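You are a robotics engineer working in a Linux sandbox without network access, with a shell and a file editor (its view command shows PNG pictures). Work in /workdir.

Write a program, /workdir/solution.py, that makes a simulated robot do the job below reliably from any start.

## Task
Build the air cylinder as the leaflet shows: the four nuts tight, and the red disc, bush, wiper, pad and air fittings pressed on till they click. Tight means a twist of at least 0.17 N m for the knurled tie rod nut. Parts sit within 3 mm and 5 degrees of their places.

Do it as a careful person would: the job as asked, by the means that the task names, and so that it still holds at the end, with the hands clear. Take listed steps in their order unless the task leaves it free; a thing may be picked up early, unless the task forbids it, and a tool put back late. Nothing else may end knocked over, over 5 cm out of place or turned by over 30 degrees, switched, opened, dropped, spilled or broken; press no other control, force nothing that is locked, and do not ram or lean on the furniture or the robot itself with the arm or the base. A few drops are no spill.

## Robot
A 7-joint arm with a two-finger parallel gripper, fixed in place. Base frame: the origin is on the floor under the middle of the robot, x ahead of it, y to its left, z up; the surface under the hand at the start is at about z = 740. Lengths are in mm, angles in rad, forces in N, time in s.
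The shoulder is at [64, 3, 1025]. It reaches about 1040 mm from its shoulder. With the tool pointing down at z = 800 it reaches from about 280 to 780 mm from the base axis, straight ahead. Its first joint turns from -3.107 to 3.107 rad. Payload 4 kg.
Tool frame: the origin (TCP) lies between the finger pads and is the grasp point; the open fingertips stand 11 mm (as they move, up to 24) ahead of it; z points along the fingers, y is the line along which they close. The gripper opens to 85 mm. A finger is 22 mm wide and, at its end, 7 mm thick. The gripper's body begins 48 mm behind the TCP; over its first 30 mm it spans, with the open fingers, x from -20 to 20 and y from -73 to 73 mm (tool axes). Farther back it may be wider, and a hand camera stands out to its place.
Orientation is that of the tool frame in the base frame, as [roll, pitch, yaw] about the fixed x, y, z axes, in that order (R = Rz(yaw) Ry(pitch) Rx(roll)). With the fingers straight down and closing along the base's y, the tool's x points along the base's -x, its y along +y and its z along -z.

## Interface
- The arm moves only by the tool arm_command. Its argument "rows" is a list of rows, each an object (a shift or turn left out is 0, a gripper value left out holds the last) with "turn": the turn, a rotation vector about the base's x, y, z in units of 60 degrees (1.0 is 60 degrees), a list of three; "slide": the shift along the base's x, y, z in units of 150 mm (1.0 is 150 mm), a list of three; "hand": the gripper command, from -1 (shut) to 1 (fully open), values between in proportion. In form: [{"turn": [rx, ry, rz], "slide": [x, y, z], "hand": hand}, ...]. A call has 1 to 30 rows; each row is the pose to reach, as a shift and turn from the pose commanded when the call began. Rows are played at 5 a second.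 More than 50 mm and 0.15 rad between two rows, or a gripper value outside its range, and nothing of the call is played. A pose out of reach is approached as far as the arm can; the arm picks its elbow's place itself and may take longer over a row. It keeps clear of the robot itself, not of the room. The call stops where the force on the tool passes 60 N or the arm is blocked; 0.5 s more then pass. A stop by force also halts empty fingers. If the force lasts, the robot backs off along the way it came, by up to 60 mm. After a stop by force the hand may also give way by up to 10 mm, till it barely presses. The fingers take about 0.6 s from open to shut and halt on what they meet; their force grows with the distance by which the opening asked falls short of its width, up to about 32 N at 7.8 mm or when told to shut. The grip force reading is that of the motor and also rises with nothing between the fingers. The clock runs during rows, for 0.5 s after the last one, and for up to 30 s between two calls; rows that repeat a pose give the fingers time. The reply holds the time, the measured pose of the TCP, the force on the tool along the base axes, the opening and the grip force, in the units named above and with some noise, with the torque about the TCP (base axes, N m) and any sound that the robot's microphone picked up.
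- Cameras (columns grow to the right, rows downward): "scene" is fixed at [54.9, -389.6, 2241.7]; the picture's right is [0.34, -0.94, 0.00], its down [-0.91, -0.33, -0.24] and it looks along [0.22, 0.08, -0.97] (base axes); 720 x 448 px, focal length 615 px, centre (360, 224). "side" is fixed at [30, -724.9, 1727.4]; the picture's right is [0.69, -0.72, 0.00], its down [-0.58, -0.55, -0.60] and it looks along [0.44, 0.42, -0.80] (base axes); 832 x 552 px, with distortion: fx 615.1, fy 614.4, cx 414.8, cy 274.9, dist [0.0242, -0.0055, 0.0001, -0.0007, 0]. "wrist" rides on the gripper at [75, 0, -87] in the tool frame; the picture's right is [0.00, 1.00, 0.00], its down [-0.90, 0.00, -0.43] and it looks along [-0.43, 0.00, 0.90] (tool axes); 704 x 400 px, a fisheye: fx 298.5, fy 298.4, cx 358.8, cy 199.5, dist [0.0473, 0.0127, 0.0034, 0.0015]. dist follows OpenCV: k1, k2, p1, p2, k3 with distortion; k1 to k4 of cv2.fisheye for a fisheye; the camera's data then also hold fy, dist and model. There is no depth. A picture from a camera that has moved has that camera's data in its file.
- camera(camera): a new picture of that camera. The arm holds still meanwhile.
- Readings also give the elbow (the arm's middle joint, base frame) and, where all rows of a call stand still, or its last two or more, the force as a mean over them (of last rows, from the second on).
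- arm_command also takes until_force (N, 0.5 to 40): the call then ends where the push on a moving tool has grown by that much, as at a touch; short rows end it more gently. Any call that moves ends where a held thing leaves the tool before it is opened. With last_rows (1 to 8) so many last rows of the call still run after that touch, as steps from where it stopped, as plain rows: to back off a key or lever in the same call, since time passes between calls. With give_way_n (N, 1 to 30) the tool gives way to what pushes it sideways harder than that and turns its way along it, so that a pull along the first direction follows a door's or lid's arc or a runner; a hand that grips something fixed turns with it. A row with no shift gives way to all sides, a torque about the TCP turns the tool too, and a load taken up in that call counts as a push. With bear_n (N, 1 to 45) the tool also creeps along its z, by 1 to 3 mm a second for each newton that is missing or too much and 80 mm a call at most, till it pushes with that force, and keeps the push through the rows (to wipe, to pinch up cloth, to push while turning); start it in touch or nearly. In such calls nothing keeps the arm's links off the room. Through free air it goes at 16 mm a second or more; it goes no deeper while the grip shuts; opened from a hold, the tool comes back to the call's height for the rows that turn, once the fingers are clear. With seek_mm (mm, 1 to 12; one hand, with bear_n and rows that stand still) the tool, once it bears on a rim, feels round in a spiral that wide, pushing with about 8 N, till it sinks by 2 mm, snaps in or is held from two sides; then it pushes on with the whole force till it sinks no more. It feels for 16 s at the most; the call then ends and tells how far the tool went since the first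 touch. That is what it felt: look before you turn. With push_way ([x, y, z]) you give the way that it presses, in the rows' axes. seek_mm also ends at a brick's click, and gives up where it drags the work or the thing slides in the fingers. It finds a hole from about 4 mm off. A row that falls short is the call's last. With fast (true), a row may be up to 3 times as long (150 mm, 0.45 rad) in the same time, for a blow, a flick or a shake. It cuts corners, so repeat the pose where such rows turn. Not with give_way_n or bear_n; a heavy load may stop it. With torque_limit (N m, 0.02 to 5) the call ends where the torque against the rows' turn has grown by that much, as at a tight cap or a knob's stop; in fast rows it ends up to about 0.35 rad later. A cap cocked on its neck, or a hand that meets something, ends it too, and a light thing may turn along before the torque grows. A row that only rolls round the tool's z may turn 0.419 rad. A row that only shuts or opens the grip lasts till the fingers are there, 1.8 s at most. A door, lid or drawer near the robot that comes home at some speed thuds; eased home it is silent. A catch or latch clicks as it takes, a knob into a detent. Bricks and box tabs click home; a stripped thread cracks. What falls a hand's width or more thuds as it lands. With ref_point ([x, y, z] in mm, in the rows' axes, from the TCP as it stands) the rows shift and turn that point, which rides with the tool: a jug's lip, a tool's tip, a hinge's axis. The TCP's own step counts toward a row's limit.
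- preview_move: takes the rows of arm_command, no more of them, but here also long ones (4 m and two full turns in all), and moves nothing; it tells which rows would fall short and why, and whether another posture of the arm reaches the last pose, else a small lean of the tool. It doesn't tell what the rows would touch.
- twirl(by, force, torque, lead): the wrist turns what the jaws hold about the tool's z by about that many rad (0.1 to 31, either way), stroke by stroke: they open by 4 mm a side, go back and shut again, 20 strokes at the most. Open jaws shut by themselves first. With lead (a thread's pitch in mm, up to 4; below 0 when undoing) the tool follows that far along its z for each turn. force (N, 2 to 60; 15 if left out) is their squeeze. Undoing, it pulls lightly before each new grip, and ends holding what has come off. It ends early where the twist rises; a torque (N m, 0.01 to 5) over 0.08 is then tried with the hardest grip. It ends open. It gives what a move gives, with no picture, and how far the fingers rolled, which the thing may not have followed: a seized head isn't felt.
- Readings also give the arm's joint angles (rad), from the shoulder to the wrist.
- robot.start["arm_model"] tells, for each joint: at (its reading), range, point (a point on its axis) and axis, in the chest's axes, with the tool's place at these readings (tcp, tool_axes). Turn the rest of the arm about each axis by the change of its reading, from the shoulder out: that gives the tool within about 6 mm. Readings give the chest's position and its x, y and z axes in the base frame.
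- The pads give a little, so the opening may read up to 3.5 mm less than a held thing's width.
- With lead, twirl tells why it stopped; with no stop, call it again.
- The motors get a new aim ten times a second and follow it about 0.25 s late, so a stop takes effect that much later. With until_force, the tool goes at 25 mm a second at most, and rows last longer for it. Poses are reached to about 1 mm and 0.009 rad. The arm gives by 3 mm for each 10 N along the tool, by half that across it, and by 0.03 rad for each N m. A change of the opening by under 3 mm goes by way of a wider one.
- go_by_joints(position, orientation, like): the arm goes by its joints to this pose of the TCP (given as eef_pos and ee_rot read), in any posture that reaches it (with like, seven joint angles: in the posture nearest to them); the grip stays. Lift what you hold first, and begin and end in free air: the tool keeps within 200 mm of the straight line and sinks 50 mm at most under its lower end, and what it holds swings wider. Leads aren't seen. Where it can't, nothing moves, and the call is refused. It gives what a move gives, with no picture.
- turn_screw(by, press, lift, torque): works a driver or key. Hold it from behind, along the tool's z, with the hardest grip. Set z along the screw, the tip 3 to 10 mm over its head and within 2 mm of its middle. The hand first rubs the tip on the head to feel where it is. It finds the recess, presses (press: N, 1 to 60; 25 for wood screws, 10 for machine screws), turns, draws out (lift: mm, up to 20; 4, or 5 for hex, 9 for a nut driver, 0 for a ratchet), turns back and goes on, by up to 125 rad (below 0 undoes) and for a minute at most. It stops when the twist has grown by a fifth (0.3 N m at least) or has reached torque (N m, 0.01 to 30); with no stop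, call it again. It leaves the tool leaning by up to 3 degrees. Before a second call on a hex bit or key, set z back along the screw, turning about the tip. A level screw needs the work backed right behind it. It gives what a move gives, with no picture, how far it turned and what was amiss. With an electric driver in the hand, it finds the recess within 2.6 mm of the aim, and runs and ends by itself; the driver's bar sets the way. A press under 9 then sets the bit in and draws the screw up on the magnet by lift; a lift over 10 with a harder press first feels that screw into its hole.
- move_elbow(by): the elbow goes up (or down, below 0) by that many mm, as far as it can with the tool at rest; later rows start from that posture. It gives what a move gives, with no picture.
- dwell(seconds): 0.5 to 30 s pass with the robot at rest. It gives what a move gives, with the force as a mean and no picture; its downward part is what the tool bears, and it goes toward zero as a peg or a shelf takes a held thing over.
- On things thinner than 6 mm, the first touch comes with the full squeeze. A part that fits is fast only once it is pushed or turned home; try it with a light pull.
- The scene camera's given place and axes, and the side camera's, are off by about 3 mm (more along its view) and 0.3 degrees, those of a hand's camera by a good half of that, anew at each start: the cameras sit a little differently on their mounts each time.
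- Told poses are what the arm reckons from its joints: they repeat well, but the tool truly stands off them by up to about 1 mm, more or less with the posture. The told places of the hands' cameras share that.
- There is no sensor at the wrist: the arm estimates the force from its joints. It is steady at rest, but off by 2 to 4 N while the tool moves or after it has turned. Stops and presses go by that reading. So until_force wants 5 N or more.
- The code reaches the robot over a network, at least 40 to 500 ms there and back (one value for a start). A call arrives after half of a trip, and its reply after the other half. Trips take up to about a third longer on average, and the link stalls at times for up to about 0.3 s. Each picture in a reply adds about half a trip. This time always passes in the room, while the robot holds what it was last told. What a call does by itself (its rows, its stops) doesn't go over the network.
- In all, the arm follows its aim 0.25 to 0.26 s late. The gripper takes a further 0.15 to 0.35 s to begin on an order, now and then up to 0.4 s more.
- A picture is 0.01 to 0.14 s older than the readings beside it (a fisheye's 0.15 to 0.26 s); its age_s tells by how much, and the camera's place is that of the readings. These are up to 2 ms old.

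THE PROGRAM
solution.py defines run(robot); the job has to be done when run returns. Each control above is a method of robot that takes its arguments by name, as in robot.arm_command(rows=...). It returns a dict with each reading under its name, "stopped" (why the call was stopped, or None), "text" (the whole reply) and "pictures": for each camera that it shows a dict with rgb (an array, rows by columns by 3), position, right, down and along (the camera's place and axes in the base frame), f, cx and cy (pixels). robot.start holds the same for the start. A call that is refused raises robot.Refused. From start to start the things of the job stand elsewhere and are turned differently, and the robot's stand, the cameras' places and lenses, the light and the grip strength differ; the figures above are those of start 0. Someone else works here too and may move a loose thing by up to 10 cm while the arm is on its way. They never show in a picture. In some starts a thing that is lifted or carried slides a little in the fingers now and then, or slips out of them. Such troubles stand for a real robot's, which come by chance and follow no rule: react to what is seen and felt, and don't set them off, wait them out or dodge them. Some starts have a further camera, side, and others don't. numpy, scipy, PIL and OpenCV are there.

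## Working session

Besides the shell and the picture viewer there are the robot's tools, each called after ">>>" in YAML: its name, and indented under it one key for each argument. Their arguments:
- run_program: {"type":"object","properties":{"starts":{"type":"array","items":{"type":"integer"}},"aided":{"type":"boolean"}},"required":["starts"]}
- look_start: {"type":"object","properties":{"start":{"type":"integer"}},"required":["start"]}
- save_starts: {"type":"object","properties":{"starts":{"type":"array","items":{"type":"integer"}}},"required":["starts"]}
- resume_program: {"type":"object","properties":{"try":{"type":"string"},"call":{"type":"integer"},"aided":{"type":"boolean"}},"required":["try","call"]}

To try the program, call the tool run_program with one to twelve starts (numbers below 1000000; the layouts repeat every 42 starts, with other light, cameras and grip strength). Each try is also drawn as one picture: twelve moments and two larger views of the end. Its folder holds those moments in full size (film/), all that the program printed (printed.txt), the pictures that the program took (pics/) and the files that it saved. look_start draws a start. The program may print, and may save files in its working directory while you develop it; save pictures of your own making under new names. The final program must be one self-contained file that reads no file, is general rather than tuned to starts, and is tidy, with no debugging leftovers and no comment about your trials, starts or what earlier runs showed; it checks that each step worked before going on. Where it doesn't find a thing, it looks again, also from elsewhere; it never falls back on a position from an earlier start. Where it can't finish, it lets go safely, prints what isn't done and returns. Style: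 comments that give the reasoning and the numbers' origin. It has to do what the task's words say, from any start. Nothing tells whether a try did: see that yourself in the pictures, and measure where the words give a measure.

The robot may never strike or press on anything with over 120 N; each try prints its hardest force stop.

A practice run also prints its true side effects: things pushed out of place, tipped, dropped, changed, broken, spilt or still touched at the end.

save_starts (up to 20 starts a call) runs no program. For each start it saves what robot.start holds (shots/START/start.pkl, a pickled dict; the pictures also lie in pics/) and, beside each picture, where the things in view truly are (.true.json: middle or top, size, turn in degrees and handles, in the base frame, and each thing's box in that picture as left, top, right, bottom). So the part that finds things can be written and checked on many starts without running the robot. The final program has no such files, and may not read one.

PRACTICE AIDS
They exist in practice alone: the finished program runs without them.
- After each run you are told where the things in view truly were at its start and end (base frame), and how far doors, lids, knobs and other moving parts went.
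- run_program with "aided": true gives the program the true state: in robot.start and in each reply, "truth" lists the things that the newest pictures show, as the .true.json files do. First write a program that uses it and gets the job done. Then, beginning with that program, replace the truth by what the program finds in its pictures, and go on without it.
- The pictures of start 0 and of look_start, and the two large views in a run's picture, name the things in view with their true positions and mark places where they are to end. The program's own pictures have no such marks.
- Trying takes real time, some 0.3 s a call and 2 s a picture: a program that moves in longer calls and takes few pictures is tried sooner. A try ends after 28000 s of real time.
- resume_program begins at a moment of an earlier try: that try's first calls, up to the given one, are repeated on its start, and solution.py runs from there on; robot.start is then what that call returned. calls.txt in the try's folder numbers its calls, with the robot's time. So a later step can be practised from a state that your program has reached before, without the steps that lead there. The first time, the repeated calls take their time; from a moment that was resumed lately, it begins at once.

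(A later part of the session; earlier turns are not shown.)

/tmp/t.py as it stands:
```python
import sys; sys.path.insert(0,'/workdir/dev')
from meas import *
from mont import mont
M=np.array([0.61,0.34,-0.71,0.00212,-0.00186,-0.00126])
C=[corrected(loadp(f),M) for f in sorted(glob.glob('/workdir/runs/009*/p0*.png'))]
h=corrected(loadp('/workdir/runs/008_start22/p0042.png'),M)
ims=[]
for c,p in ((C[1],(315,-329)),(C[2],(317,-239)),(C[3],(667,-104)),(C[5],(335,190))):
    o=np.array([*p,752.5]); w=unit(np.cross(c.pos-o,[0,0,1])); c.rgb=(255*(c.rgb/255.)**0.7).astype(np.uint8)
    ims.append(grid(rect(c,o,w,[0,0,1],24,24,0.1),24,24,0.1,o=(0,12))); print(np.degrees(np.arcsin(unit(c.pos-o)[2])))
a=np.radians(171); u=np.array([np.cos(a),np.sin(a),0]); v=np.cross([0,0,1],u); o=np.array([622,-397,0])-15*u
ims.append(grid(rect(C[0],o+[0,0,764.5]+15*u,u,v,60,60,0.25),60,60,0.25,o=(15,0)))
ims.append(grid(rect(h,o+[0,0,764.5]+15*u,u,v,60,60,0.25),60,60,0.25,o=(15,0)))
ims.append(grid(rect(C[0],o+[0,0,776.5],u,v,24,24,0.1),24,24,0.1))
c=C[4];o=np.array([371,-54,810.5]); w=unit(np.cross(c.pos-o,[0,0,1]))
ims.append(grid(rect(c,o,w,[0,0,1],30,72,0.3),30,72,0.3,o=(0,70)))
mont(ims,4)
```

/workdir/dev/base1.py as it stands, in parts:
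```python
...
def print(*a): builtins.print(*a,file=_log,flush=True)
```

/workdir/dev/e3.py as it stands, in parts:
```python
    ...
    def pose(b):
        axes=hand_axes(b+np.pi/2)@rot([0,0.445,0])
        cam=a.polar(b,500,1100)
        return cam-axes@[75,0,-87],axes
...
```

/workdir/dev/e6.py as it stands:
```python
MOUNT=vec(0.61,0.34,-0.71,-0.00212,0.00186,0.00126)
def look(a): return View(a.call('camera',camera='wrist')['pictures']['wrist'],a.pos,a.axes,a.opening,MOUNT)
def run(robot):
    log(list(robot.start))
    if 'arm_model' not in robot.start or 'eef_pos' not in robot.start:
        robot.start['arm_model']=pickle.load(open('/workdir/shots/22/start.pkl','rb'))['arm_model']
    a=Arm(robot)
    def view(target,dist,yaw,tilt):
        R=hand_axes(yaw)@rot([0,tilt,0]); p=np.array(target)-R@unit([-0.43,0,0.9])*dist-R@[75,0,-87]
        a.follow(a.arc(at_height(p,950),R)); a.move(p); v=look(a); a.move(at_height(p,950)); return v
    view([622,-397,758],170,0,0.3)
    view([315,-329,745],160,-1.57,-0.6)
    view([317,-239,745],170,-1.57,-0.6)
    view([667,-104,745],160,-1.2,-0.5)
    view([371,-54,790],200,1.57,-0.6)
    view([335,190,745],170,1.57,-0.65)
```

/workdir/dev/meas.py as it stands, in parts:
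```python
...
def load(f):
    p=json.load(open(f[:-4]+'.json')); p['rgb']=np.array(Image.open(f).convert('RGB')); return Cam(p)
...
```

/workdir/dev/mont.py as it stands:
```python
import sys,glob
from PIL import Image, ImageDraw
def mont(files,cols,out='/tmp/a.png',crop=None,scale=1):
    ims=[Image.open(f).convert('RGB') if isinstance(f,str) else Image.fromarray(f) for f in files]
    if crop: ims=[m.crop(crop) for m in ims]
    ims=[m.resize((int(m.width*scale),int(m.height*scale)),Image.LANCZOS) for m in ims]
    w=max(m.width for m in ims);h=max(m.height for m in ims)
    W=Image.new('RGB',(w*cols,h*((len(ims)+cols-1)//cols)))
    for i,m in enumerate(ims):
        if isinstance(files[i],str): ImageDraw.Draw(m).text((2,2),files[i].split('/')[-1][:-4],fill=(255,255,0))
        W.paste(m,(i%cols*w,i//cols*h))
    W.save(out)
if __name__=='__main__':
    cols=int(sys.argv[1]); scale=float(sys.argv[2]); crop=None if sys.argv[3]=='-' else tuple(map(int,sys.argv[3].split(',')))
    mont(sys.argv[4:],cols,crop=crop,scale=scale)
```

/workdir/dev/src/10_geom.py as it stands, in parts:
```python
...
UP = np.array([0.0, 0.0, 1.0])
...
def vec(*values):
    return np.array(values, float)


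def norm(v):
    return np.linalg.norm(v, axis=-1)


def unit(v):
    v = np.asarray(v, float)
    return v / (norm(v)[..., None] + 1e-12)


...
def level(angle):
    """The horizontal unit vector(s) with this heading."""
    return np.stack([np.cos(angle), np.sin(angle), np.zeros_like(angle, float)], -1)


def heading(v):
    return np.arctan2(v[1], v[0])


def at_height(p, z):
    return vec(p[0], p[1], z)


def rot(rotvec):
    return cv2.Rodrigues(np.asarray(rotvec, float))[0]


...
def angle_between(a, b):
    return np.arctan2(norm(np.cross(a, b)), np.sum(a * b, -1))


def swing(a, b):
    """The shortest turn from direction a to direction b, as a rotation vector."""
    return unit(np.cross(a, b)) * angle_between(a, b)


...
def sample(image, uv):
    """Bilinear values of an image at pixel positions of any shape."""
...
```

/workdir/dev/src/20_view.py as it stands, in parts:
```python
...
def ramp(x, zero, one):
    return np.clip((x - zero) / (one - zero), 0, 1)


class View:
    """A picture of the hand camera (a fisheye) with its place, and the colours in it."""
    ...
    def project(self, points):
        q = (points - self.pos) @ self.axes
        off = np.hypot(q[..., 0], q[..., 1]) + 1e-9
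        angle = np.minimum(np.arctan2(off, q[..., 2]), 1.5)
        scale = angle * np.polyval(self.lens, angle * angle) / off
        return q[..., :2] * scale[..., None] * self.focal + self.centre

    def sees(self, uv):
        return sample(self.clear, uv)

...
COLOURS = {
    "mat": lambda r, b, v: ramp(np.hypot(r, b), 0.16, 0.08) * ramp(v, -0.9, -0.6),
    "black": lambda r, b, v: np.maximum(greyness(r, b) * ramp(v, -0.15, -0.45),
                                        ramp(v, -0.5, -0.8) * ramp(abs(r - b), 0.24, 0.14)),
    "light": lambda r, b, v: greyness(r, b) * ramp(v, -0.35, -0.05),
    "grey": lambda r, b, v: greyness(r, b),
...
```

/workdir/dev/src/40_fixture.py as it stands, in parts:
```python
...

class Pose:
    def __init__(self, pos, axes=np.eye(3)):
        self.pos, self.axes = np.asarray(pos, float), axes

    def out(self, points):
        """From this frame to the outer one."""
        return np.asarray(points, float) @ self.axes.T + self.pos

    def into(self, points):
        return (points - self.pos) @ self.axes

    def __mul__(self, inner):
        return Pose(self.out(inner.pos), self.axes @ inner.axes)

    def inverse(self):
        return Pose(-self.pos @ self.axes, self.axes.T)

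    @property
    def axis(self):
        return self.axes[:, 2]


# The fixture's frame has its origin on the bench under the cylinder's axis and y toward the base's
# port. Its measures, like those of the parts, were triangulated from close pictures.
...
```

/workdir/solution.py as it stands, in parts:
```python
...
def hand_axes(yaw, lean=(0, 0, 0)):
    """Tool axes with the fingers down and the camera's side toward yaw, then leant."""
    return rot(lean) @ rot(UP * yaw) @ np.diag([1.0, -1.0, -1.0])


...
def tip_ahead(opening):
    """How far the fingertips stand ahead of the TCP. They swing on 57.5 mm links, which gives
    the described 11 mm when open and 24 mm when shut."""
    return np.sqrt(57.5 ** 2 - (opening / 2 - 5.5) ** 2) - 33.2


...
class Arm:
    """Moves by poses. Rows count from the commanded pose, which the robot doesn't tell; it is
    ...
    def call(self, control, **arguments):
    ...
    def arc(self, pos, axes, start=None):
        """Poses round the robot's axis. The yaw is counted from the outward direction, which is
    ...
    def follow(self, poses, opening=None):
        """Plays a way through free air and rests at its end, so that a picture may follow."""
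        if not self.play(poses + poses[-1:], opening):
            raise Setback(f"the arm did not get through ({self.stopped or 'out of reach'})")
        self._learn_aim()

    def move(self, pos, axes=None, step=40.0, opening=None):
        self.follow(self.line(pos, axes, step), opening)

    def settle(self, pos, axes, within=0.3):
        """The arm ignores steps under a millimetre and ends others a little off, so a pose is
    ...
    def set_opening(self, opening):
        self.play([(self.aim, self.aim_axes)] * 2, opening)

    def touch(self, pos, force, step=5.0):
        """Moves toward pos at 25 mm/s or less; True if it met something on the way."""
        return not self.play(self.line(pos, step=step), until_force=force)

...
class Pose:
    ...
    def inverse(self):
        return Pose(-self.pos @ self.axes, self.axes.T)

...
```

View /tmp/a.png

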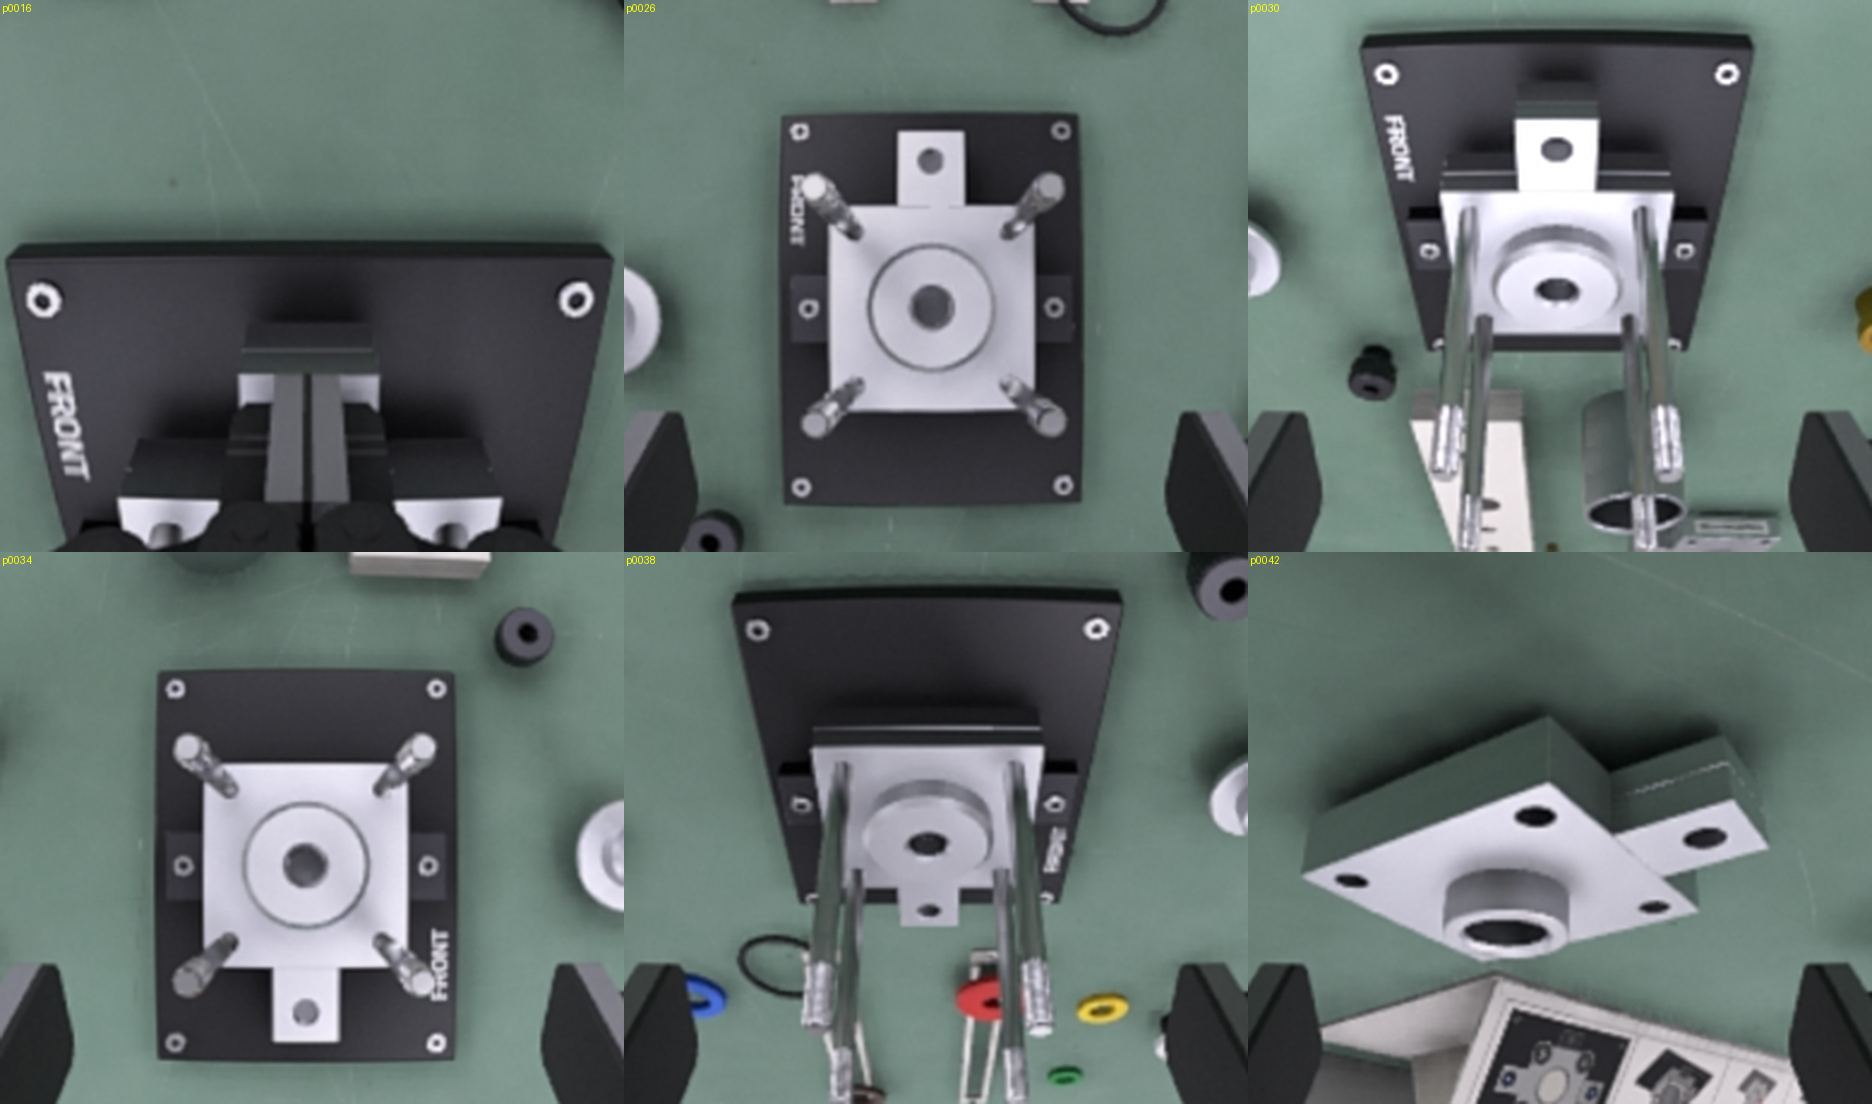

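```bash
cd /workdir/dev; sed -i '/622,-397/d;/315,-329/d;/317,-239/d;s/160,-1.2,-0.5/160,-2.0,-0.5/' e6.py; cat src/*.py devlog.py e6.py > ../solution.py
```

```text
(no output)
```

>>> resume_program:
  try: "runs/008_start22"
  call: 43

```text
start 22: the program ran to its end; ended at 123 s after 13 calls; force stops 0; side effects: none; picture: runs/010_start22/film.png
truly, at the start (base frame, mm): barrel seal middle [594.0, 104.0, 746.0], turned -91.0 degrees; piston rod middle [371.0, -54.0, 808.0], turned 90.0 degrees; piston seal middle [665.0, 145.0, 744.0], turned -87.0 degrees; sensor ring middle [570.0, 305.0, 751.0], turned -90.0 degrees; cushion ring middle [397.0, 163.0, 743.0], turned -103.0 degrees; cylinder barrel middle [552.0, -211.0, 772.0], turned -19.0 degrees; cylinder head middle [622.0, -397.0, 758.0], turned 171.0 degrees; retaining disc middle [470.0, 130.0, 752.0], turned -93.0 degrees; knurled tie rod nut middle [675.0, -3.0, 751.0], turned 165.0 degrees; knurled tie rod nut middle [315.0, -329.0, 751.0], turned -80.0 degrees; knurled tie rod nut middle [347.0, 122.0, 751.0], turned 80.0 degrees; knurled tie rod nut middle [415.0, -150.0, 751.0], turned 90.0 degrees; rod bush middle [667.0, -104.0, 752.0], turned 139.0 degrees; rod wiper ring middle [403.0, 281.0, 744.0], turned -113.0 degrees; pressure pad middle [335.0, 190.0, 752.0], turned 178.0 degrees; air fitting middle [317.0, -239.0, 755.0], turned -15.0 degrees
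truly, at the end (base frame, mm): barrel seal middle [594.0, 104.0, 746.0], turned -91.0 degrees; piston rod middle [371.0, -54.0, 808.0], turned 90.0 degrees; piston seal middle [665.0, 145.0, 744.0], turned -87.0 degrees; sensor ring middle [570.0, 305.0, 751.0], turned -90.0 degrees; cushion ring middle [397.0, 163.0, 743.0], turned -103.0 degrees; cylinder barrel middle [552.0, -211.0, 772.0], turned -19.0 degrees; cylinder head middle [622.0, -397.0, 758.0], turned 171.0 degrees; retaining disc middle [470.0, 130.0, 752.0], turned -93.0 degrees; knurled tie rod nut middle [675.0, -3.0, 751.0], turned 165.0 degrees; knurled tie rod nut middle [315.0, -329.0, 751.0], turned -80.0 degrees; knurled tie rod nut middle [347.0, 122.0, 751.0], turned 80.0 degrees; knurled tie rod nut middle [415.0, -150.0, 751.0], turned 90.0 degrees; rod bush middle [667.0, -104.0, 752.0], turned 139.0 degrees; rod wiper ring middle [403.0, 281.0, 744.0], turned -113.0 degrees; pressure pad middle [335.0, 190.0, 752.0], turned 178.0 degrees; air fitting middle [317.0, -239.0, 755.0], turned -15.0 degrees
```

```bash
cd /workdir/dev; rm /tmp/a.png; sed -i "s#sorted(glob.glob('/workdir/runs/009\*/p0\*.png'))#sorted(glob.glob('/workdir/runs/009*/p0*.png')+glob.glob('/workdir/runs/010*/p0*.png'))#" /tmp/t.py; python3 /tmp/t.py
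```

```text
27.607551757322423
27.698934328500684
33.586108693785555
25.620236794322082
```

View /tmp/a.png

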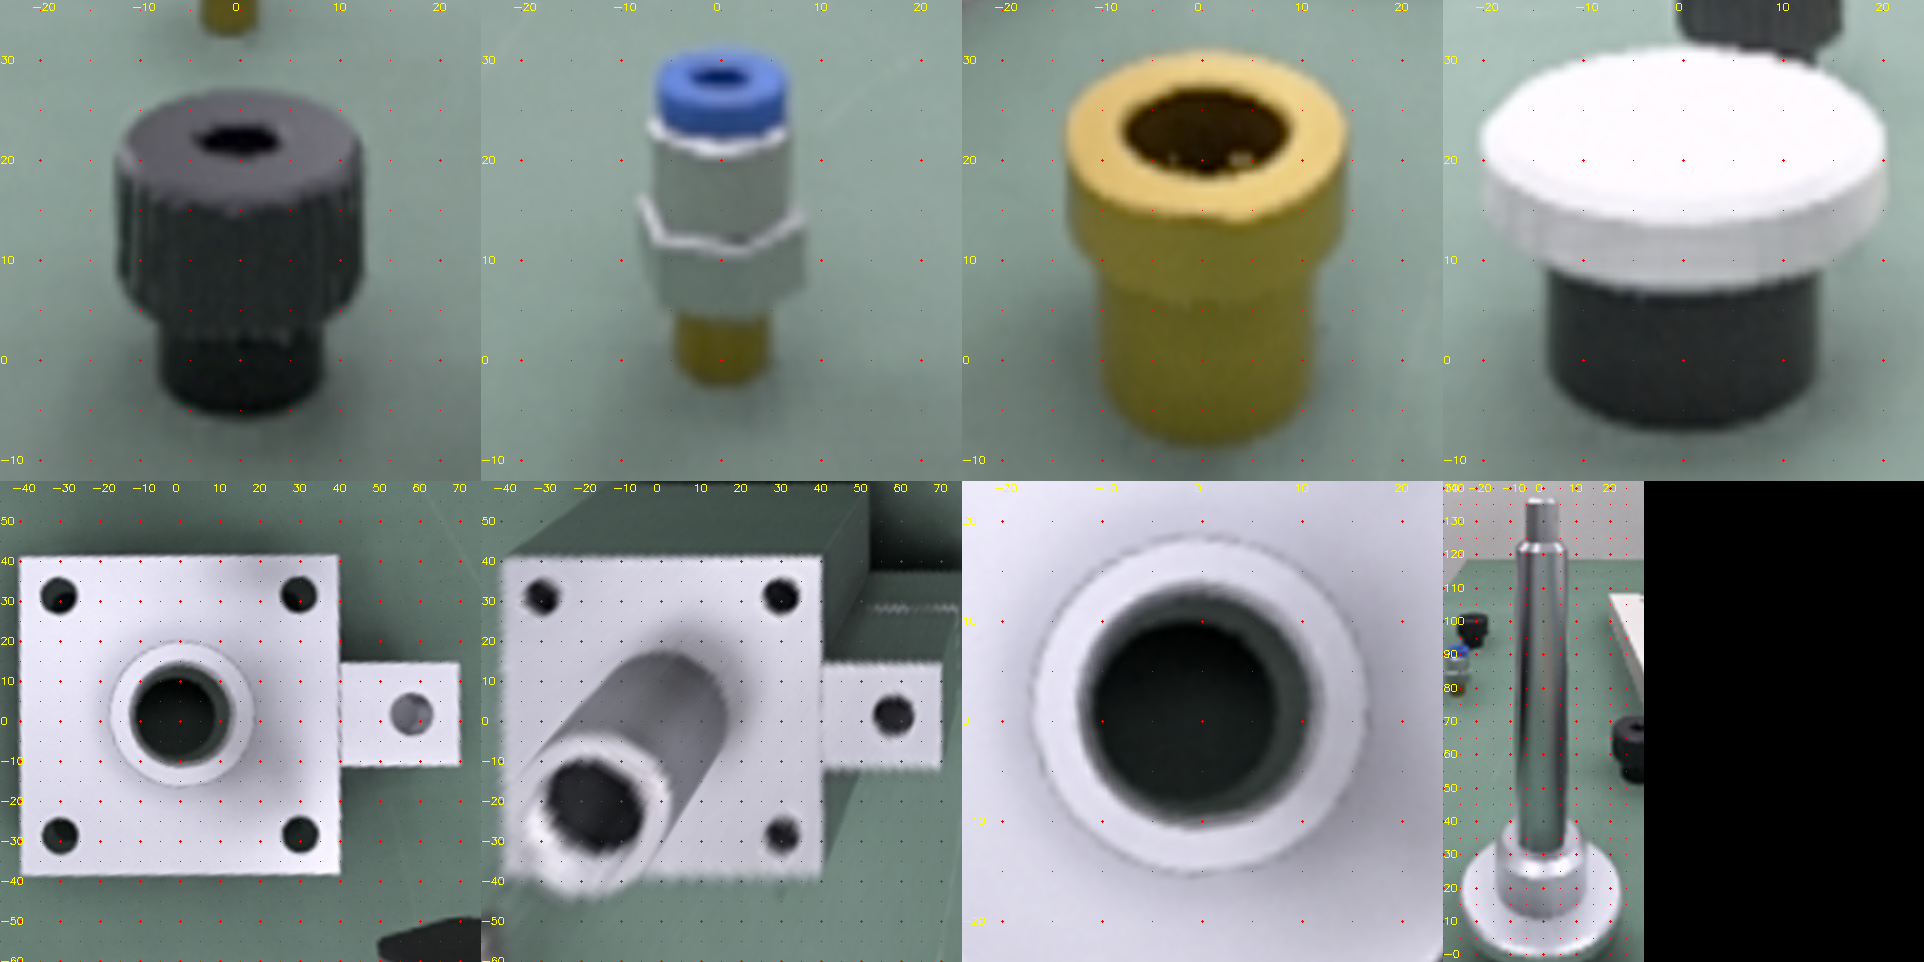

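```bash
cd /workdir/dev
python3 - <<'E'
s=open('src/40_fixture.py').read()
a=s.index('class Pose'); b=s.index("# The fixture's frame")
open('src/10_geom.py','a').write(s[a:b].rstrip()+'''


def standing(pos, axis=UP):
    return Pose(pos, rot(swing(UP, axis)) if axis[2] > -0.999 else np.diag([1.0, -1.0, -1.0]))


''')
open('src/40_fixture.py','w').write(s[:a]+s[b:])
E
cat > src/45_shapes.py <<'E'
# ---------------------------------------------------------------------------------------------
# The parts' shapes, and fitting them to pictures
# ---------------------------------------------------------------------------------------------

def circle(radius, z, centre=(0, 0)):
    """Points and tangents round a level circle."""
    angles = np.linspace(0, 2 * np.pi, int(16 + 1.3 * radius), endpoint=False)
    return level(angles) * radius + vec(*centre, z), level(angles + np.pi / 2)


def stretch(a, b):
    """Points and tangents along a straight edge, short of its corners."""
    count = int(norm(b - a) / 4) + 1
    return a + np.outer((np.arange(count) + 0.5) / count, b - a), np.tile(unit(b - a), (count, 1))


class Shape:
    """A turned part as it is to be fitted: bands (top, radius, colour of the faces, colour of
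    the side) from its foot at z = 0 up. Polished sides mirror the room and have no colour.
    grip is the band that the fingers hold; tips is the height of their ends then."""

    round = True

    def __init__(self, name, bands, bore, grip, tips, count=1):
        self.name, self.bore, self.tips, self.count = name, bore, tips, count
        self.bands = [(low, *band) for low, band in zip([0] + [b[0] for b in bands], bands)]
        self.height = bands[-1][0]
        self.radius = max(band[1] for band in bands)
        self.width = 2 * bands[grip][1]
        self.flat = self.height < 10

    def edges(self, eye):
        found = [circle(self.bore, z) for z in (0, self.height) if self.bore]
        for low, top, radius, _, _ in self.bands:
            found += [circle(radius, low), circle(radius, top)]
            if norm(eye[:2]) > 1.5 * radius:
                for side in (1, -1):
                    p = radius * level(heading(eye) + side * np.arccos(radius / norm(eye[:2])))
                    found.append(stretch(p + UP * low, p + UP * top))
        return found

    def surfaces(self, eye, rays, shrink):
        """Per surface: the distance along each ray, whether the ray meets it, and its colour."""
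        a, b = np.sum(rays[:, :2] ** 2, 1) + 1e-12, rays[:, :2] @ eye[:2]
        bore = self.bore and self.bore + shrink
        for low, top, radius, face, side in self.bands:
            low, top, radius = low + shrink, top - shrink, radius - shrink
            for z in (low, top):
                t = (z - eye[2]) / (rays[:, 2] + 1e-12)
                r = norm(eye[:2] + rays[:, :2] * t[:, None])
                yield t, (r <= radius) & (r >= bore), face
            for r, sign, colour in ((radius, -1, side), (bore, 1, side if self.flat else "")):
                root = b * b - a * (eye[:2] @ eye[:2] - r * r)
                t = (sign * np.sqrt(np.maximum(root, 0)) - b) / a
                z = eye[2] + t * rays[:, 2]
                yield t, (root > 0) & (z > low) & (z < top), colour

    def cast(self, eye, points, shrink=0.0):
        """Distance and colour ("air" for none) of what is first met toward each point."""
        depth, seen = np.full(len(points), np.inf), np.full(len(points), "air", "U6")
        for t, met, colour in self.surfaces(eye, unit(points - eye), shrink):
            nearer = met & (t > 0) & (t < depth)
            depth[nearer], seen[nearer] = t[nearer], colour
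        return depth, seen

    def outline(self, eye):
        """The edges seen from eye: points, the way across each, the colours ahead and behind."""
        points, along = map(np.concatenate, zip(*self.edges(eye)))
        across = unit(np.cross(along, points - eye))
        keep = self.cast(eye, points, 0.1)[0] > norm(points - eye) - 0.05
        points, across = points[keep], across[keep]
        return (points, across, self.cast(eye, points + 1.2 * across)[1],
                self.cast(eye, points - 1.2 * across)[1])

    def lowest(self, axis):
        """Height of the lowest point over the origin when the part's axis points this way."""
        sine = np.hypot(axis[0], axis[1])
        return min(z * axis[2] - radius * sine for low, top, radius, _, _ in self.bands
                   for z in (low, top))


class Cord(Shape):
    """An O-ring: its outline runs at the cord's radius from its middle circle."""

    def outline(self, eye):
        half = self.height / 2
        middle, along = circle(self.radius - half, half)
        across = unit(np.cross(along, middle - eye))
        across = np.r_[across, -across]
        return (np.r_[middle, middle] - half * across, across, np.full(len(across), "black"),
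                np.full(len(across), "air"))


class Plate(Shape):
    """A level face with holes, given by its corners; bands may stand on it."""

    round = False

    def __init__(self, corners, holes, face, *arguments):
        super().__init__(*arguments)
        self.corners, self.holes, self.face = np.array(corners, float), holes, face

    def edges(self, eye):
        corners = [at_height(c, self.face) for c in self.corners]
        return (super().edges(eye) + [circle(r, self.face, (x, y)) for x, y, r in self.holes]
                + [stretch(a, b) for a, b in zip(corners, corners[1:] + corners[:1])])

    def surfaces(self, eye, rays, shrink):
        yield from super().surfaces(eye, rays, shrink)
        t = (self.face - shrink - eye[2]) / (rays[:, 2] + 1e-12)
        x, y = (eye[:2] + rays[:, :2] * t[:, None]).T
        met = np.zeros(len(t), bool)
        for a, b in zip(self.corners, np.roll(self.corners, 1, 0)):
            met ^= ((a[1] > y) != (b[1] > y)) & (x < a[0])  # all edges run along x or y
        for hole_x, hole_y, r in self.holes:
            met &= np.hypot(x - hole_x, y - hole_y) > r
        yield t, met, "light"


def ring(name, colour, outside, bore, height):
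    return Shape(name, [(height, outside / 2, colour, colour)], bore / 2, 0, 0.8)


TIE_RODS = [(30, 30), (-30, -30), (30, -30), (-30, 30)]  # crosswise, the order of tightening
PORT = 58.0  # from the cylinder's axis to the port in either lug

SEAL = Cord("barrel seal", [(4, 29, "black", "black")], 25, 0, 0.2)
ROD = Shape("piston rod", [(14, 6, "", ""), (19, 24.5, "light", ""), (33, 13.8, "light", "light"),
                           (125, 8, "", ""), (137, 4.8, "light", "")], 0, 3, 98)
BLUE = ring("piston seal", "blue", 49, 28.2, 8)
BROWN = ring("sensor ring", "brown", 46, 28.2, 6)
RED = ring("retaining disc", "red", 49, 16.4, 8)
YELLOW = ring("cushion ring", "yellow", 34, 16.4, 6)
BARREL = Shape("cylinder barrel", [(64, 28, "light", "")], 25, 0, 46)
HEAD = Plate([(-40, -40), (40, -40), (40, -13), (70, -13), (70, 13), (40, 13), (40, 40), (-40, 40)],
             [(x, y, 4.7) for x, y in TIE_RODS] + [(PORT, 0, 5.2), (0, 0, 11)], 24,
             "cylinder head", [(24, 16.7, "", ""), (36, 16.7, "light", "light")], 12, 1, 25.5)
NUT = Shape("tie rod nut", [(9, 8.2, "black", "black"), (22.6, 12, "black", "black")], 0, 1, 10, 4)
BUSH = Shape("rod bush", [(16, 10.8, "yellow", "yellow"), (24, 14, "yellow", "yellow")], 8.4, 1, 17)
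WIPER = ring("rod wiper ring", "green", 28, 16.4, 8)
PAD = Shape("pressure pad", [(18, 13.5, "black", "black"), (24, 20, "light", "light")], 0, 1, 12)
FITTING = Shape("air fitting", [(9, 4.8, "yellow", "yellow"), (16, 8, "", ""), (25, 7, "", ""),
                                (29, 6.5, "blue", "blue")], 0, 2, 17, 2)


def likeness(shape, pose, views, shifts=np.zeros((1, 3))):
    """For each shift of the pose, how well (up to 1) the part's colours end at its outline."""
    total, seen, count = np.zeros(len(shifts)), np.zeros(len(shifts)), 0
    for view in views:
        points, across, ahead, behind = shape.outline(pose.into(view.pos))
        step = max(1.2, 1.3 * norm(view.pos - pose.pos) / view.focal[0])  # past the blur
        for colour in set(ahead) | set(behind):
            side = (ahead == colour).astype(float) - (behind == colour)
            if colour in COLOURS and side.any():
                edge, inward = points[side != 0], (across * side[:, None])[side != 0] * step
                inside = view.project(pose.out(edge + inward) + shifts[:, None])
                outside = view.project(pose.out(edge - inward) + shifts[:, None])
                clear = view.sees(inside) * view.sees(outside)
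                image = view.colour(colour)
                total += np.sum(clear * sample(image, inside) * (1 - sample(image, outside)), 1)
                seen += clear.sum(1)
                count += len(edge)
    return total / np.maximum(seen, 0.4 * count + 1e-9)


def trace_edges(shape, pose, view, reach):
    """Seeks each edge of the outline within reach pixels. Gives the part's points, where they
    are seen, the direction across the edge (out of the part), and how clear the edge is."""
    points, across, ahead, behind = shape.outline(pose.into(view.pos))
    swap = ~np.isin(behind, list(COLOURS))
    across = np.where(swap[:, None], -across, across)
    inner, outer = np.where(swap, ahead, behind), np.where(swap, behind, ahead)
    uv = view.project(pose.out(points))
    normal = unit(view.project(pose.out(points + 0.1 * across)) - uv)
    steps = np.arange(-reach - 1, reach + 1.01, 0.25)
    line = uv[:, None] + steps[:, None] * normal[:, None]
    slope = norm(ndimage.gaussian_filter1d(sample(view.rgb, line), 2.5, 1, order=1, mode="nearest"))
    liking = np.tile(np.exp(-(steps / reach) ** 2), (len(uv), 1))
    for colour in set(inner) & set(COLOURS):
        own = (inner == colour) & (outer != colour)
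        shift = 1.5 * normal[own, None]
        image = view.colour(colour)
        liking[own] *= 0.15 + ramp(sample(image, line[own] - shift)
                                   - sample(image, line[own] + shift), 0, 0.7)
    peaks = (slope[:, 4:-4] >= slope[:, 3:-5]) & (slope[:, 4:-4] > slope[:, 5:-3])
    merit = (slope * liking)[:, 4:-4] * peaks
    best, rows = merit.argmax(1) + 4, np.arange(len(uv))
    before, peak, after = (slope[rows, best + k] for k in (-1, 0, 1))
    offset = steps[best] + 0.125 * (after - before) / np.maximum(2 * peak - before - after, 1e-6)
    weight = ramp(merit.max(1), 0.3, 2.0) * view.sees(line[:, 0]) * view.sees(line[:, -1])
    weight *= np.where(np.isin(inner, list(COLOURS)) & (inner != outer), 1.0, 0.25)
    keep = weight > 0.05
    return points[keep], (uv + offset[:, None] * normal)[keep], normal[keep], weight[keep]


def refine(shape, pose, views, spread=(20, 20, 20), tilt=1.0, reaches=(4, 2.5, 1.5)):
    """Fits a pose to the edges in the views. spread (mm) and tilt (rad) tell how far it may
    be off. Chamfers and blur make outlines a little thinner; that is fitted along."""
    middle = pose.out(UP * shape.height / 2)
    known = vec(*spread, tilt, tilt, 1e-3 if shape.round else 1.0, 0.5)

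    def moved(x):
        turn = rot(pose.axes @ x[3:6])
        return Pose(middle + x[:3] + turn @ (pose.pos - middle), turn @ pose.axes)

    def misses(x):
        at, found = moved(x), []
        for view, (points, uv, normal, weight) in zip(views, traces):
            miss = np.sum((view.project(at.out(points)) - uv) * normal, 1) + x[6]
            found.append(weight * miss / np.sqrt(0.25 + miss * miss))  # stray edges count little
        return np.concatenate(found + [x / known])

    x = np.zeros(7)
    for reach in reaches:
        traces = [trace_edges(shape, moved(x), view, reach) for view in views]
        x = least_squares(misses, x, x_scale=np.minimum(known, [1, 1, 1, .05, .05, .05, 1]),
                          max_nfev=15).x
    return moved(x)


E
cat > off.py <<'E'
import glob,pickle,json,sys,os,time
from PIL import Image
for _f in sorted(glob.glob('/workdir/dev/src/*.py')): exec(compile(open(_f).read(),_f,'exec'))
np.set_printoptions(precision=2,suppress=True,linewidth=200)
from mont import mont
log=print
def lv(f,mount=np.zeros(6)):
    p=pickle.load(open(f[:-4]+'.pkl','rb')); p['rgb']=np.array(Image.open(f[:-4]+'.png').convert('RGB')); v=View(p,*p['pose'],mount); v.truth=p.get('truth'); v.file=f; return v
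NAMES={'barrel seal':SEAL,'piston rod':ROD,'piston seal':BLUE,'sensor ring':BROWN,'cushion ring':YELLOW,'cylinder barrel':BARREL,'cylinder head':HEAD,'retaining disc':RED,'knurled tie rod nut':NUT,'rod bush':BUSH,'rod wiper ring':WIPER,'pressure pad':PAD,'air fitting':FITTING}
def draw(view,items,centre=None,half=60,scale=4):
    c=np.round(view.project(items[0][1].out(UP*items[0][0].height/2) if centre is None else centre)).astype(int)
    M=np.array([[scale,0,scale*(half-c[0])],[0,scale,scale*(half-c[1])]],float)
    im=cv2.warpAffine(view.rgb.astype(np.uint8),M,(int(2*half*scale),)*2,flags=cv2.INTER_CUBIC)
    for s,p in items:
        for q in view.project(p.out(s.outline(p.into(view.pos))[0])):
            cv2.circle(im,tuple(int(round(k)) for k in M@[*q,1]),1,(255,0,255),-1)
    return im
E
cat > /tmp/t.py <<'E'
import sys; sys.path.insert(0,'/workdir/dev')
from off import *
M=vec(0.61,0.34,-0.71,-0.00212,0.00186,0.00126)
V=[lv(f,M) for f in sorted(glob.glob('/workdir/runs/00[689]*/p0*.png')+glob.glob('/workdir/runs/010*/p0*.png'))]
T=pickle.load(open('/workdir/runs/006_start22/start.pkl','rb'))['truth']
ims=[]
for t in T:
    s=NAMES[t['name']]; c=np.array(t['centre']); p=Pose(c-UP*s.height/2+[1,-1,0.5])
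    if s is HEAD: p=Pose(p.pos-15*level(np.radians(t['yaw'])),rot(UP*np.radians(t['yaw'])))
    if s is SEAL: p=Pose(p.pos,rot([0,0.1,0]))
    vs=sorted([v for v in V if v.sees(v.project(c+level(np.arange(6.))*s.radius)).min()>0.5 and unit(v.pos-c)[2]>0.6],key=lambda v:norm(v.pos-c))[:3]
    t0=time.time(); q=refine(s,p,vs)
    m=q.out([15*(s is HEAD),0,s.height/2])
    print('%-18s'%s.name,m-c,'tilt %.1f'%np.degrees(angle_between(q.axis,UP)),likeness(s,q,vs),[int(norm(v.pos-c)) for v in vs],'%.2fs'%(time.time()-t0))
    ims.append(draw(vs[0],[(s,q)],half=35 if s not in(HEAD,ROD) else 105,scale=4 if s not in(HEAD,ROD) else 4/3))
mont(ims,6)
E
python3 /tmp/t.py
```

```text
barrel seal        [-0.56 -0.67 -0.09] tilt 8.7 [0.89] [305, 328, 353] 0.16s
piston rod         [-1.3  -1.44  0.17] tilt 0.8 [0.76] [248, 250, 279] 0.23s
piston seal        [-0.37 -1.16  0.59] tilt 0.2 [0.92] [385, 387, 397] 0.10s
sensor ring        [-1.   -1.11 -0.03] tilt 2.3 [0.89] [368, 380, 456] 0.18s
cushion ring       [-0.7  -0.58  0.83] tilt 0.2 [0.75] [366, 379, 388] 0.12s
cylinder barrel    [-0.55 -0.89  0.43] tilt 0.7 [0.97] [277, 284, 325] 0.12s
cylinder head      [-0.09 -1.45 -0.4 ] tilt 0.4 [0.84] [170, 391, 427] 0.17s
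retaining disc     [-0.59 -1.03  0.78] tilt 2.4 [0.89] [298, 333, 337] 0.08s
tie rod nut        [-0.01 -0.78  0.33] tilt 0.5 [0.91] [303, 304, 330] 0.11s
tie rod nut        [-0.11 -1.29  0.19] tilt 1.8 [0.91] [99, 360, 390] 0.12s
tie rod nut        [-0.94 -1.03  0.52] tilt 1.9 [0.91] [343, 383, 397] 0.10s
tie rod nut        [-0.37 -0.59  0.73] tilt 1.2 [0.78] [247, 268, 281] 0.10s
rod bush           [-0.94 -0.78  0.54] tilt 0.5 [0.63] [298, 300, 321] 0.09s
rod wiper ring     [ 0.28 -0.81  1.75] tilt 1.7 [0.8] [120, 362, 383] 0.09s
pressure pad       [-0.24 -0.74 -0.36] tilt 0.6 [0.93] [391, 393, 440] 0.08s
air fitting        [-0.5  -1.03  0.28] tilt 0.7 [0.89] [348, 383, 400] 0.11s
```

View /tmp/a.png

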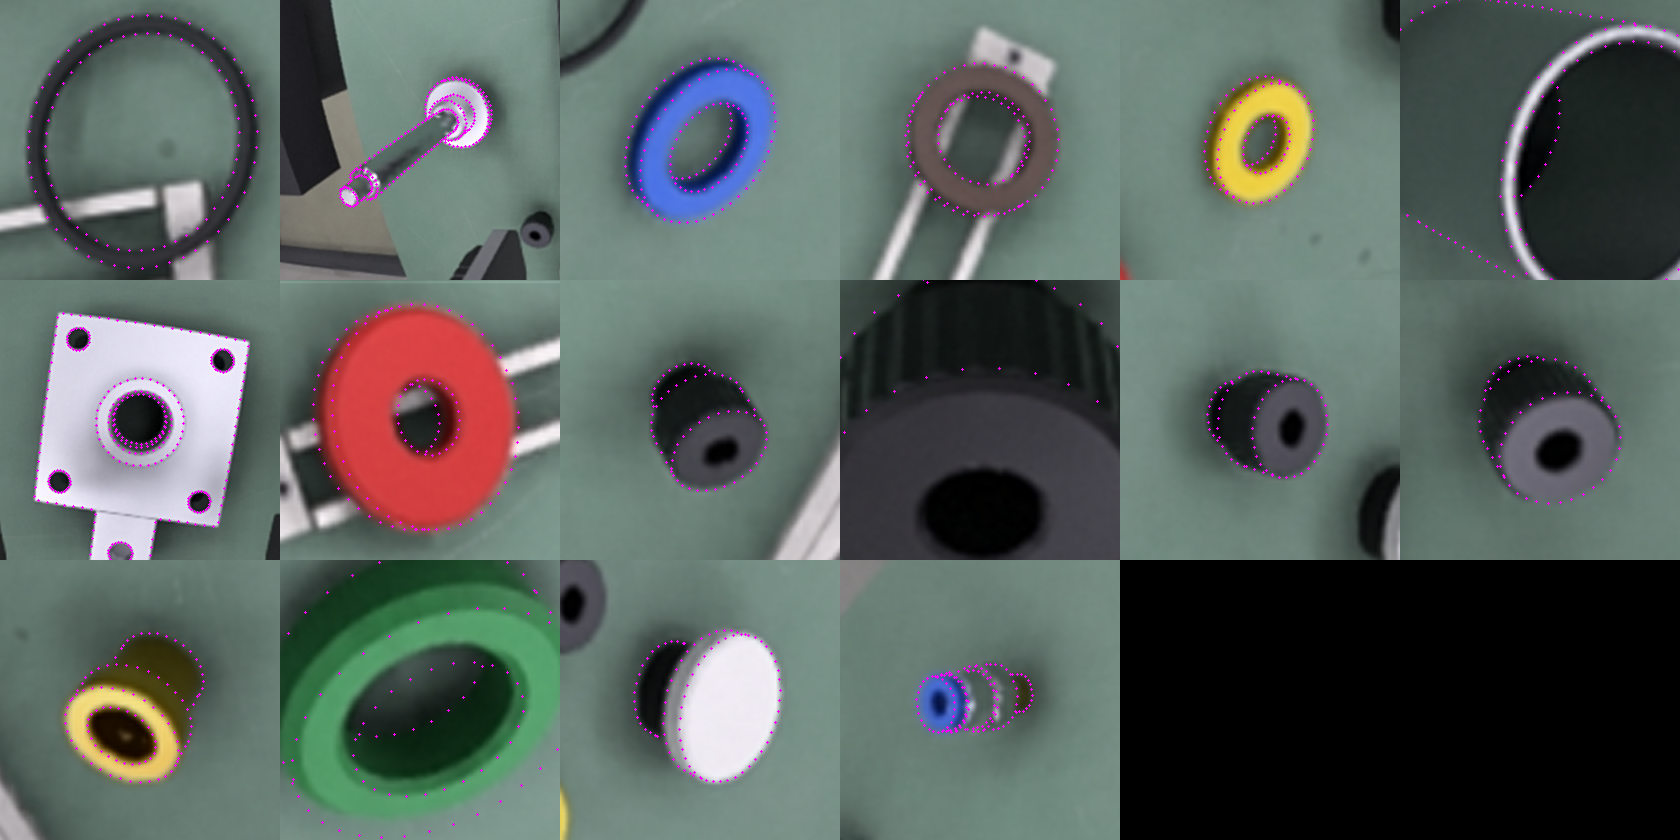

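```bash
cd /workdir/dev; python3 - <<'E'
s=open('src/45_shapes.py').read()
s=s.replace('''WIPER = ring("rod wiper ring", "green", 28, 16.4, 8)''','''WIPER = Shape("rod wiper ring", [(6.5, 14, "green", "green"), (8, 12.6, "green", "green")], 8.3, 0,
              1.5)''')
open('src/45_shapes.py','w').write(s)
E
cat > exp.py <<'E'
MOUNT=vec(0.61,0.34,-0.71,-0.00212,0.00186,0.00126)
F=Pose([509.54,-50.89,740.3])
NAMES={'barrel seal':SEAL,'piston rod':ROD,'piston seal':BLUE,'sensor ring':BROWN,'cushion ring':YELLOW,'cylinder barrel':BARREL,'cylinder head':HEAD,'retaining disc':RED,'knurled tie rod nut':NUT,'rod bush':BUSH,'rod wiper ring':WIPER,'pressure pad':PAD,'air fitting':FITTING}
T0=pickle.load(open('/workdir/runs/006_start22/start.pkl','rb'))['truth']
def look(a,s=None):
    r=a.call('camera',camera='wrist')
    for t in r.get('truth',[]):
        if NAMES[t['name']] is s and norm((t['centre']-F.pos)[:2])<80: log('TRUTH',t['name'],np.array(t['centre'])-[510,-50,740],'foot',t['foot_top_z'][0]-740,'tilt',t['tilt'],'yaw',t['yaw'])
    return View(r['pictures']['wrist'],a.pos,a.axes,a.opening,MOUNT)
def go(a,p,R,z=1000,opening=None):
    w=a.line(at_height(a.aim,max(z,a.aim[2]))); w+=a.arc(at_height(p,z),R,w[-1]); w+=a.line(p,start=w[-1]); a.follow(w,opening)
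def pick(a,s,yaw,i=0,axis=UP,at=None):
    t=[t for t in T0 if NAMES[t['name']] is s][i]; c=np.array(t['centre'] if at is None else at)+[-0.5,-0.9,0.3]; p=standing(c-axis*s.height/2,axis)
    if s is HEAD: p=Pose(p.pos-15*level(np.radians(t['yaw'])),rot(UP*np.radians(t['yaw'])))
    log('PICK',s.name)
    go(a,at_height(p.pos,900),hand_axes(yaw),z=960 if a.radius(c)<680 else 950,opening=s.width+12); v=[look(a)]
    p=refine(s,p,v,spread=(5,5,0.5),tilt=0.1 if axis[2]<1 else 0.002)
    R=hand_axes(yaw,swing(UP,p.axis)); tcp=lambda p:p.out(UP*(s.tips+tip_ahead(s.width)))
    a.move(tcp(p)+p.axis*(s.height-s.tips+10),R); v.append(look(a))
    p=refine(s,p,v,spread=(5,5,0.5),tilt=0.1 if axis[2]<1 else 0.002)
    R=hand_axes(yaw,swing(UP,p.axis)); a.move(tcp(p),R,step=10); a.set_opening(s.width-10)
    held=Pose(a.pos,a.axes).inverse()*p; held.pos[1]=0
    log('held prior',held.pos,held.axis); inhand(a,s,held)
    a.move(a.aim+UP*30,step=15)
    return held
def inhand(a,s,held):
    v=look(a); t=Pose(a.pos,a.axes); p=refine(s,t*held,[v],spread=(2,2,0.3),tilt=0.02); h=t.inverse()*p
    log('held',h.pos,h.axis*1000,likeness(s,p,[v])); return h
def over(a,s,held,xy,z,yaw,ztravel=1000):
    R=hand_axes(yaw); go(a,F.out([*xy,z])-R@held.pos,R,ztravel); held=inhand(a,s,held)
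    a.settle(F.out([*xy,z])-R@held.pos,R); return held
def foot(a,held): return F.into(Pose(a.pos,a.axes).out(held.pos))
def lower(a,held,z,f=6):
    r=a.touch(a.aim+UP*(z-foot(a,held)[2]),f); log('lowered',r,foot(a,held)); return r
E
cat > e7.py <<'E'
def run(robot):
    a=Arm(robot)
    h=pick(a,SEAL,0,axis=unit([0.15,0,1])); h=over(a,SEAL,h,(0,0),140,1.57); lower(a,h,31); look(a,SEAL); a.set_opening(64); a.move(F.out([0,0,190])); look(a,SEAL)
    h=pick(a,ROD,1.57); h=over(a,ROD,h,(0,0),135,1.57,1020); lower(a,h,26); look(a,ROD); a.set_opening(30); a.move(F.out([0,0,200])); look(a,ROD)
    for s,y in ((BLUE,1.57),(BROWN,1.57),(RED,1.57)):
        h=pick(a,s,y); h=over(a,s,h,(0,0),172,1.57); lower(a,h,60); a.settle(a.aim+UP*2,a.aim_axes); look(a,s); a.set_opening(s.width+8); look(a,s); a.move(F.out([0,0,200])); look(a,s)
E
cat src/*.py devlog.py exp.py e7.py > ../solution.py
```

```text
(no output)
```

>>> resume_program:
  try: "runs/008_start22"
  call: 43
  aided: true

```text
start 22: the program crashed; ended at 112 s after 9 calls; force stops 0; side effects: none; picture: runs/011_start22/film.png
truly, at the start (base frame, mm): barrel seal middle [594.0, 104.0, 746.0], turned -91.0 degrees; piston rod middle [371.0, -54.0, 808.0], turned 90.0 degrees; piston seal middle [665.0, 145.0, 744.0], turned -87.0 degrees; sensor ring middle [570.0, 305.0, 751.0], turned -90.0 degrees; cushion ring middle [397.0, 163.0, 743.0], turned -103.0 degrees; cylinder barrel middle [552.0, -211.0, 772.0], turned -19.0 degrees; cylinder head middle [622.0, -397.0, 758.0], turned 171.0 degrees; retaining disc middle [470.0, 130.0, 752.0], turned -93.0 degrees; knurled tie rod nut middle [675.0, -3.0, 751.0], turned 165.0 degrees; knurled tie rod nut middle [315.0, -329.0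, 751.0], turned -80.0 degrees; knurled tie rod nut middle [347.0, 122.0, 751.0], turned 80.0 degrees; knurled tie rod nut middle [415.0, -150.0, 751.0], turned 90.0 degrees; rod bush middle [667.0, -104.0, 752.0], turned 139.0 degrees; rod wiper ring middle [403.0, 281.0, 744.0], turned -113.0 degrees; pressure pad middle [335.0, 190.0, 752.0], turned 178.0 degrees; air fitting middle [317.0, -239.0, 755.0], turned -15.0 degrees
truly, at the end (base frame, mm): barrel seal middle [593.0, 108.0, 746.0], turned -95.0 degrees; piston rod middle [371.0, -54.0, 808.0], turned 90.0 degrees; piston seal middle [665.0, 145.0, 744.0], turned -87.0 degrees; sensor ring middle [570.0, 305.0, 751.0], turned -90.0 degrees; cushion ring middle [397.0, 163.0, 743.0], turned -103.0 degrees; cylinder barrel middle [552.0, -211.0, 772.0], turned -19.0 degrees; cylinder head middle [622.0, -397.0, 758.0], turned 171.0 degrees; retaining disc middle [470.0, 130.0, 752.0], turned -93.0 degrees; knurled tie rod nut middle [675.0, -3.0, 751.0], turned 165.0 degrees; knurled tie rod nut middle [315.0, -329.0, 751.0], turned -80.0 degrees; knurled tie rod nut middle [347.0, 122.0, 751.0], turned 80.0 degrees; knurled tie rod nut middle [415.0, -150.0, 751.0], turned 90.0 degrees; rod bush middle [667.0, -104.0, 752.0], turned 139.0 degrees; rod wiper ring middle [403.0, 281.0, 744.0], turned -113.0 degrees; pressure pad middle [335.0, 190.0, 752.0], turned 178.0 degrees; air fitting middle [317.0, -239.0, 755.0], turned -15.0 degrees
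Traceback (most recent call last):
  File "solution.py", line 686, in run
    h=pick(a,SEAL,0,axis=unit([0.15,0,1])); h=over(a,SEAL,h,(0,0),140,1.57); lower(a,h,31); look(a,SEAL); a.set_opening(64); a.move(F.out([0,0,190])); look(a,SEAL)
  File "solution.py", line 673, in pick
    a.move(a.aim+UP*30,step=15)
    ~~~~~~^^^^^^^^^^^^^^^^^^^^^
  File "solution.py", line 331, in move
    self.follow(self.line(pos, axes, step), opening)
    ~~~~~~~~~~~^^^^^^^^^^^^^^^^^^^^^^^^^^^^^^^^^^^^^
  File "solution.py", line 327, in follow
    raise Setback(f"the arm did not get through ({self.stopped or 'out of reach'})")
<run_path>.Setback: the arm did not get through (stopped in row 3: the held thing left the tool; the commanded pose is now the measured one)
```

```bash
cd /workdir; grep -vE "^  #" runs/011*/log.txt; grep -iE "sound|until|click" runs/011*/log.txt | cut -c1-140; tail -3 runs/011*/log.txt | cut -c1-100
```

```text
PICK barrel seal
held prior [-2.1   0.   23.28] [ 0. -0. -1.]
held [-1.4  -1.98 23.43] [  26.62  -12.2  -999.57] [0.59]
  #8 pic
held [-1.4  -1.98 23.43] [  26.62  -12.2  -999.57] [0.59]
  #9 4  [594.2, 101.9, 776.9] yaw 0.006 lean 0.134 0.085 F [0.3, 1.0, 2.1] o 47.2 0.2 q3 -0.143 t 11
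```

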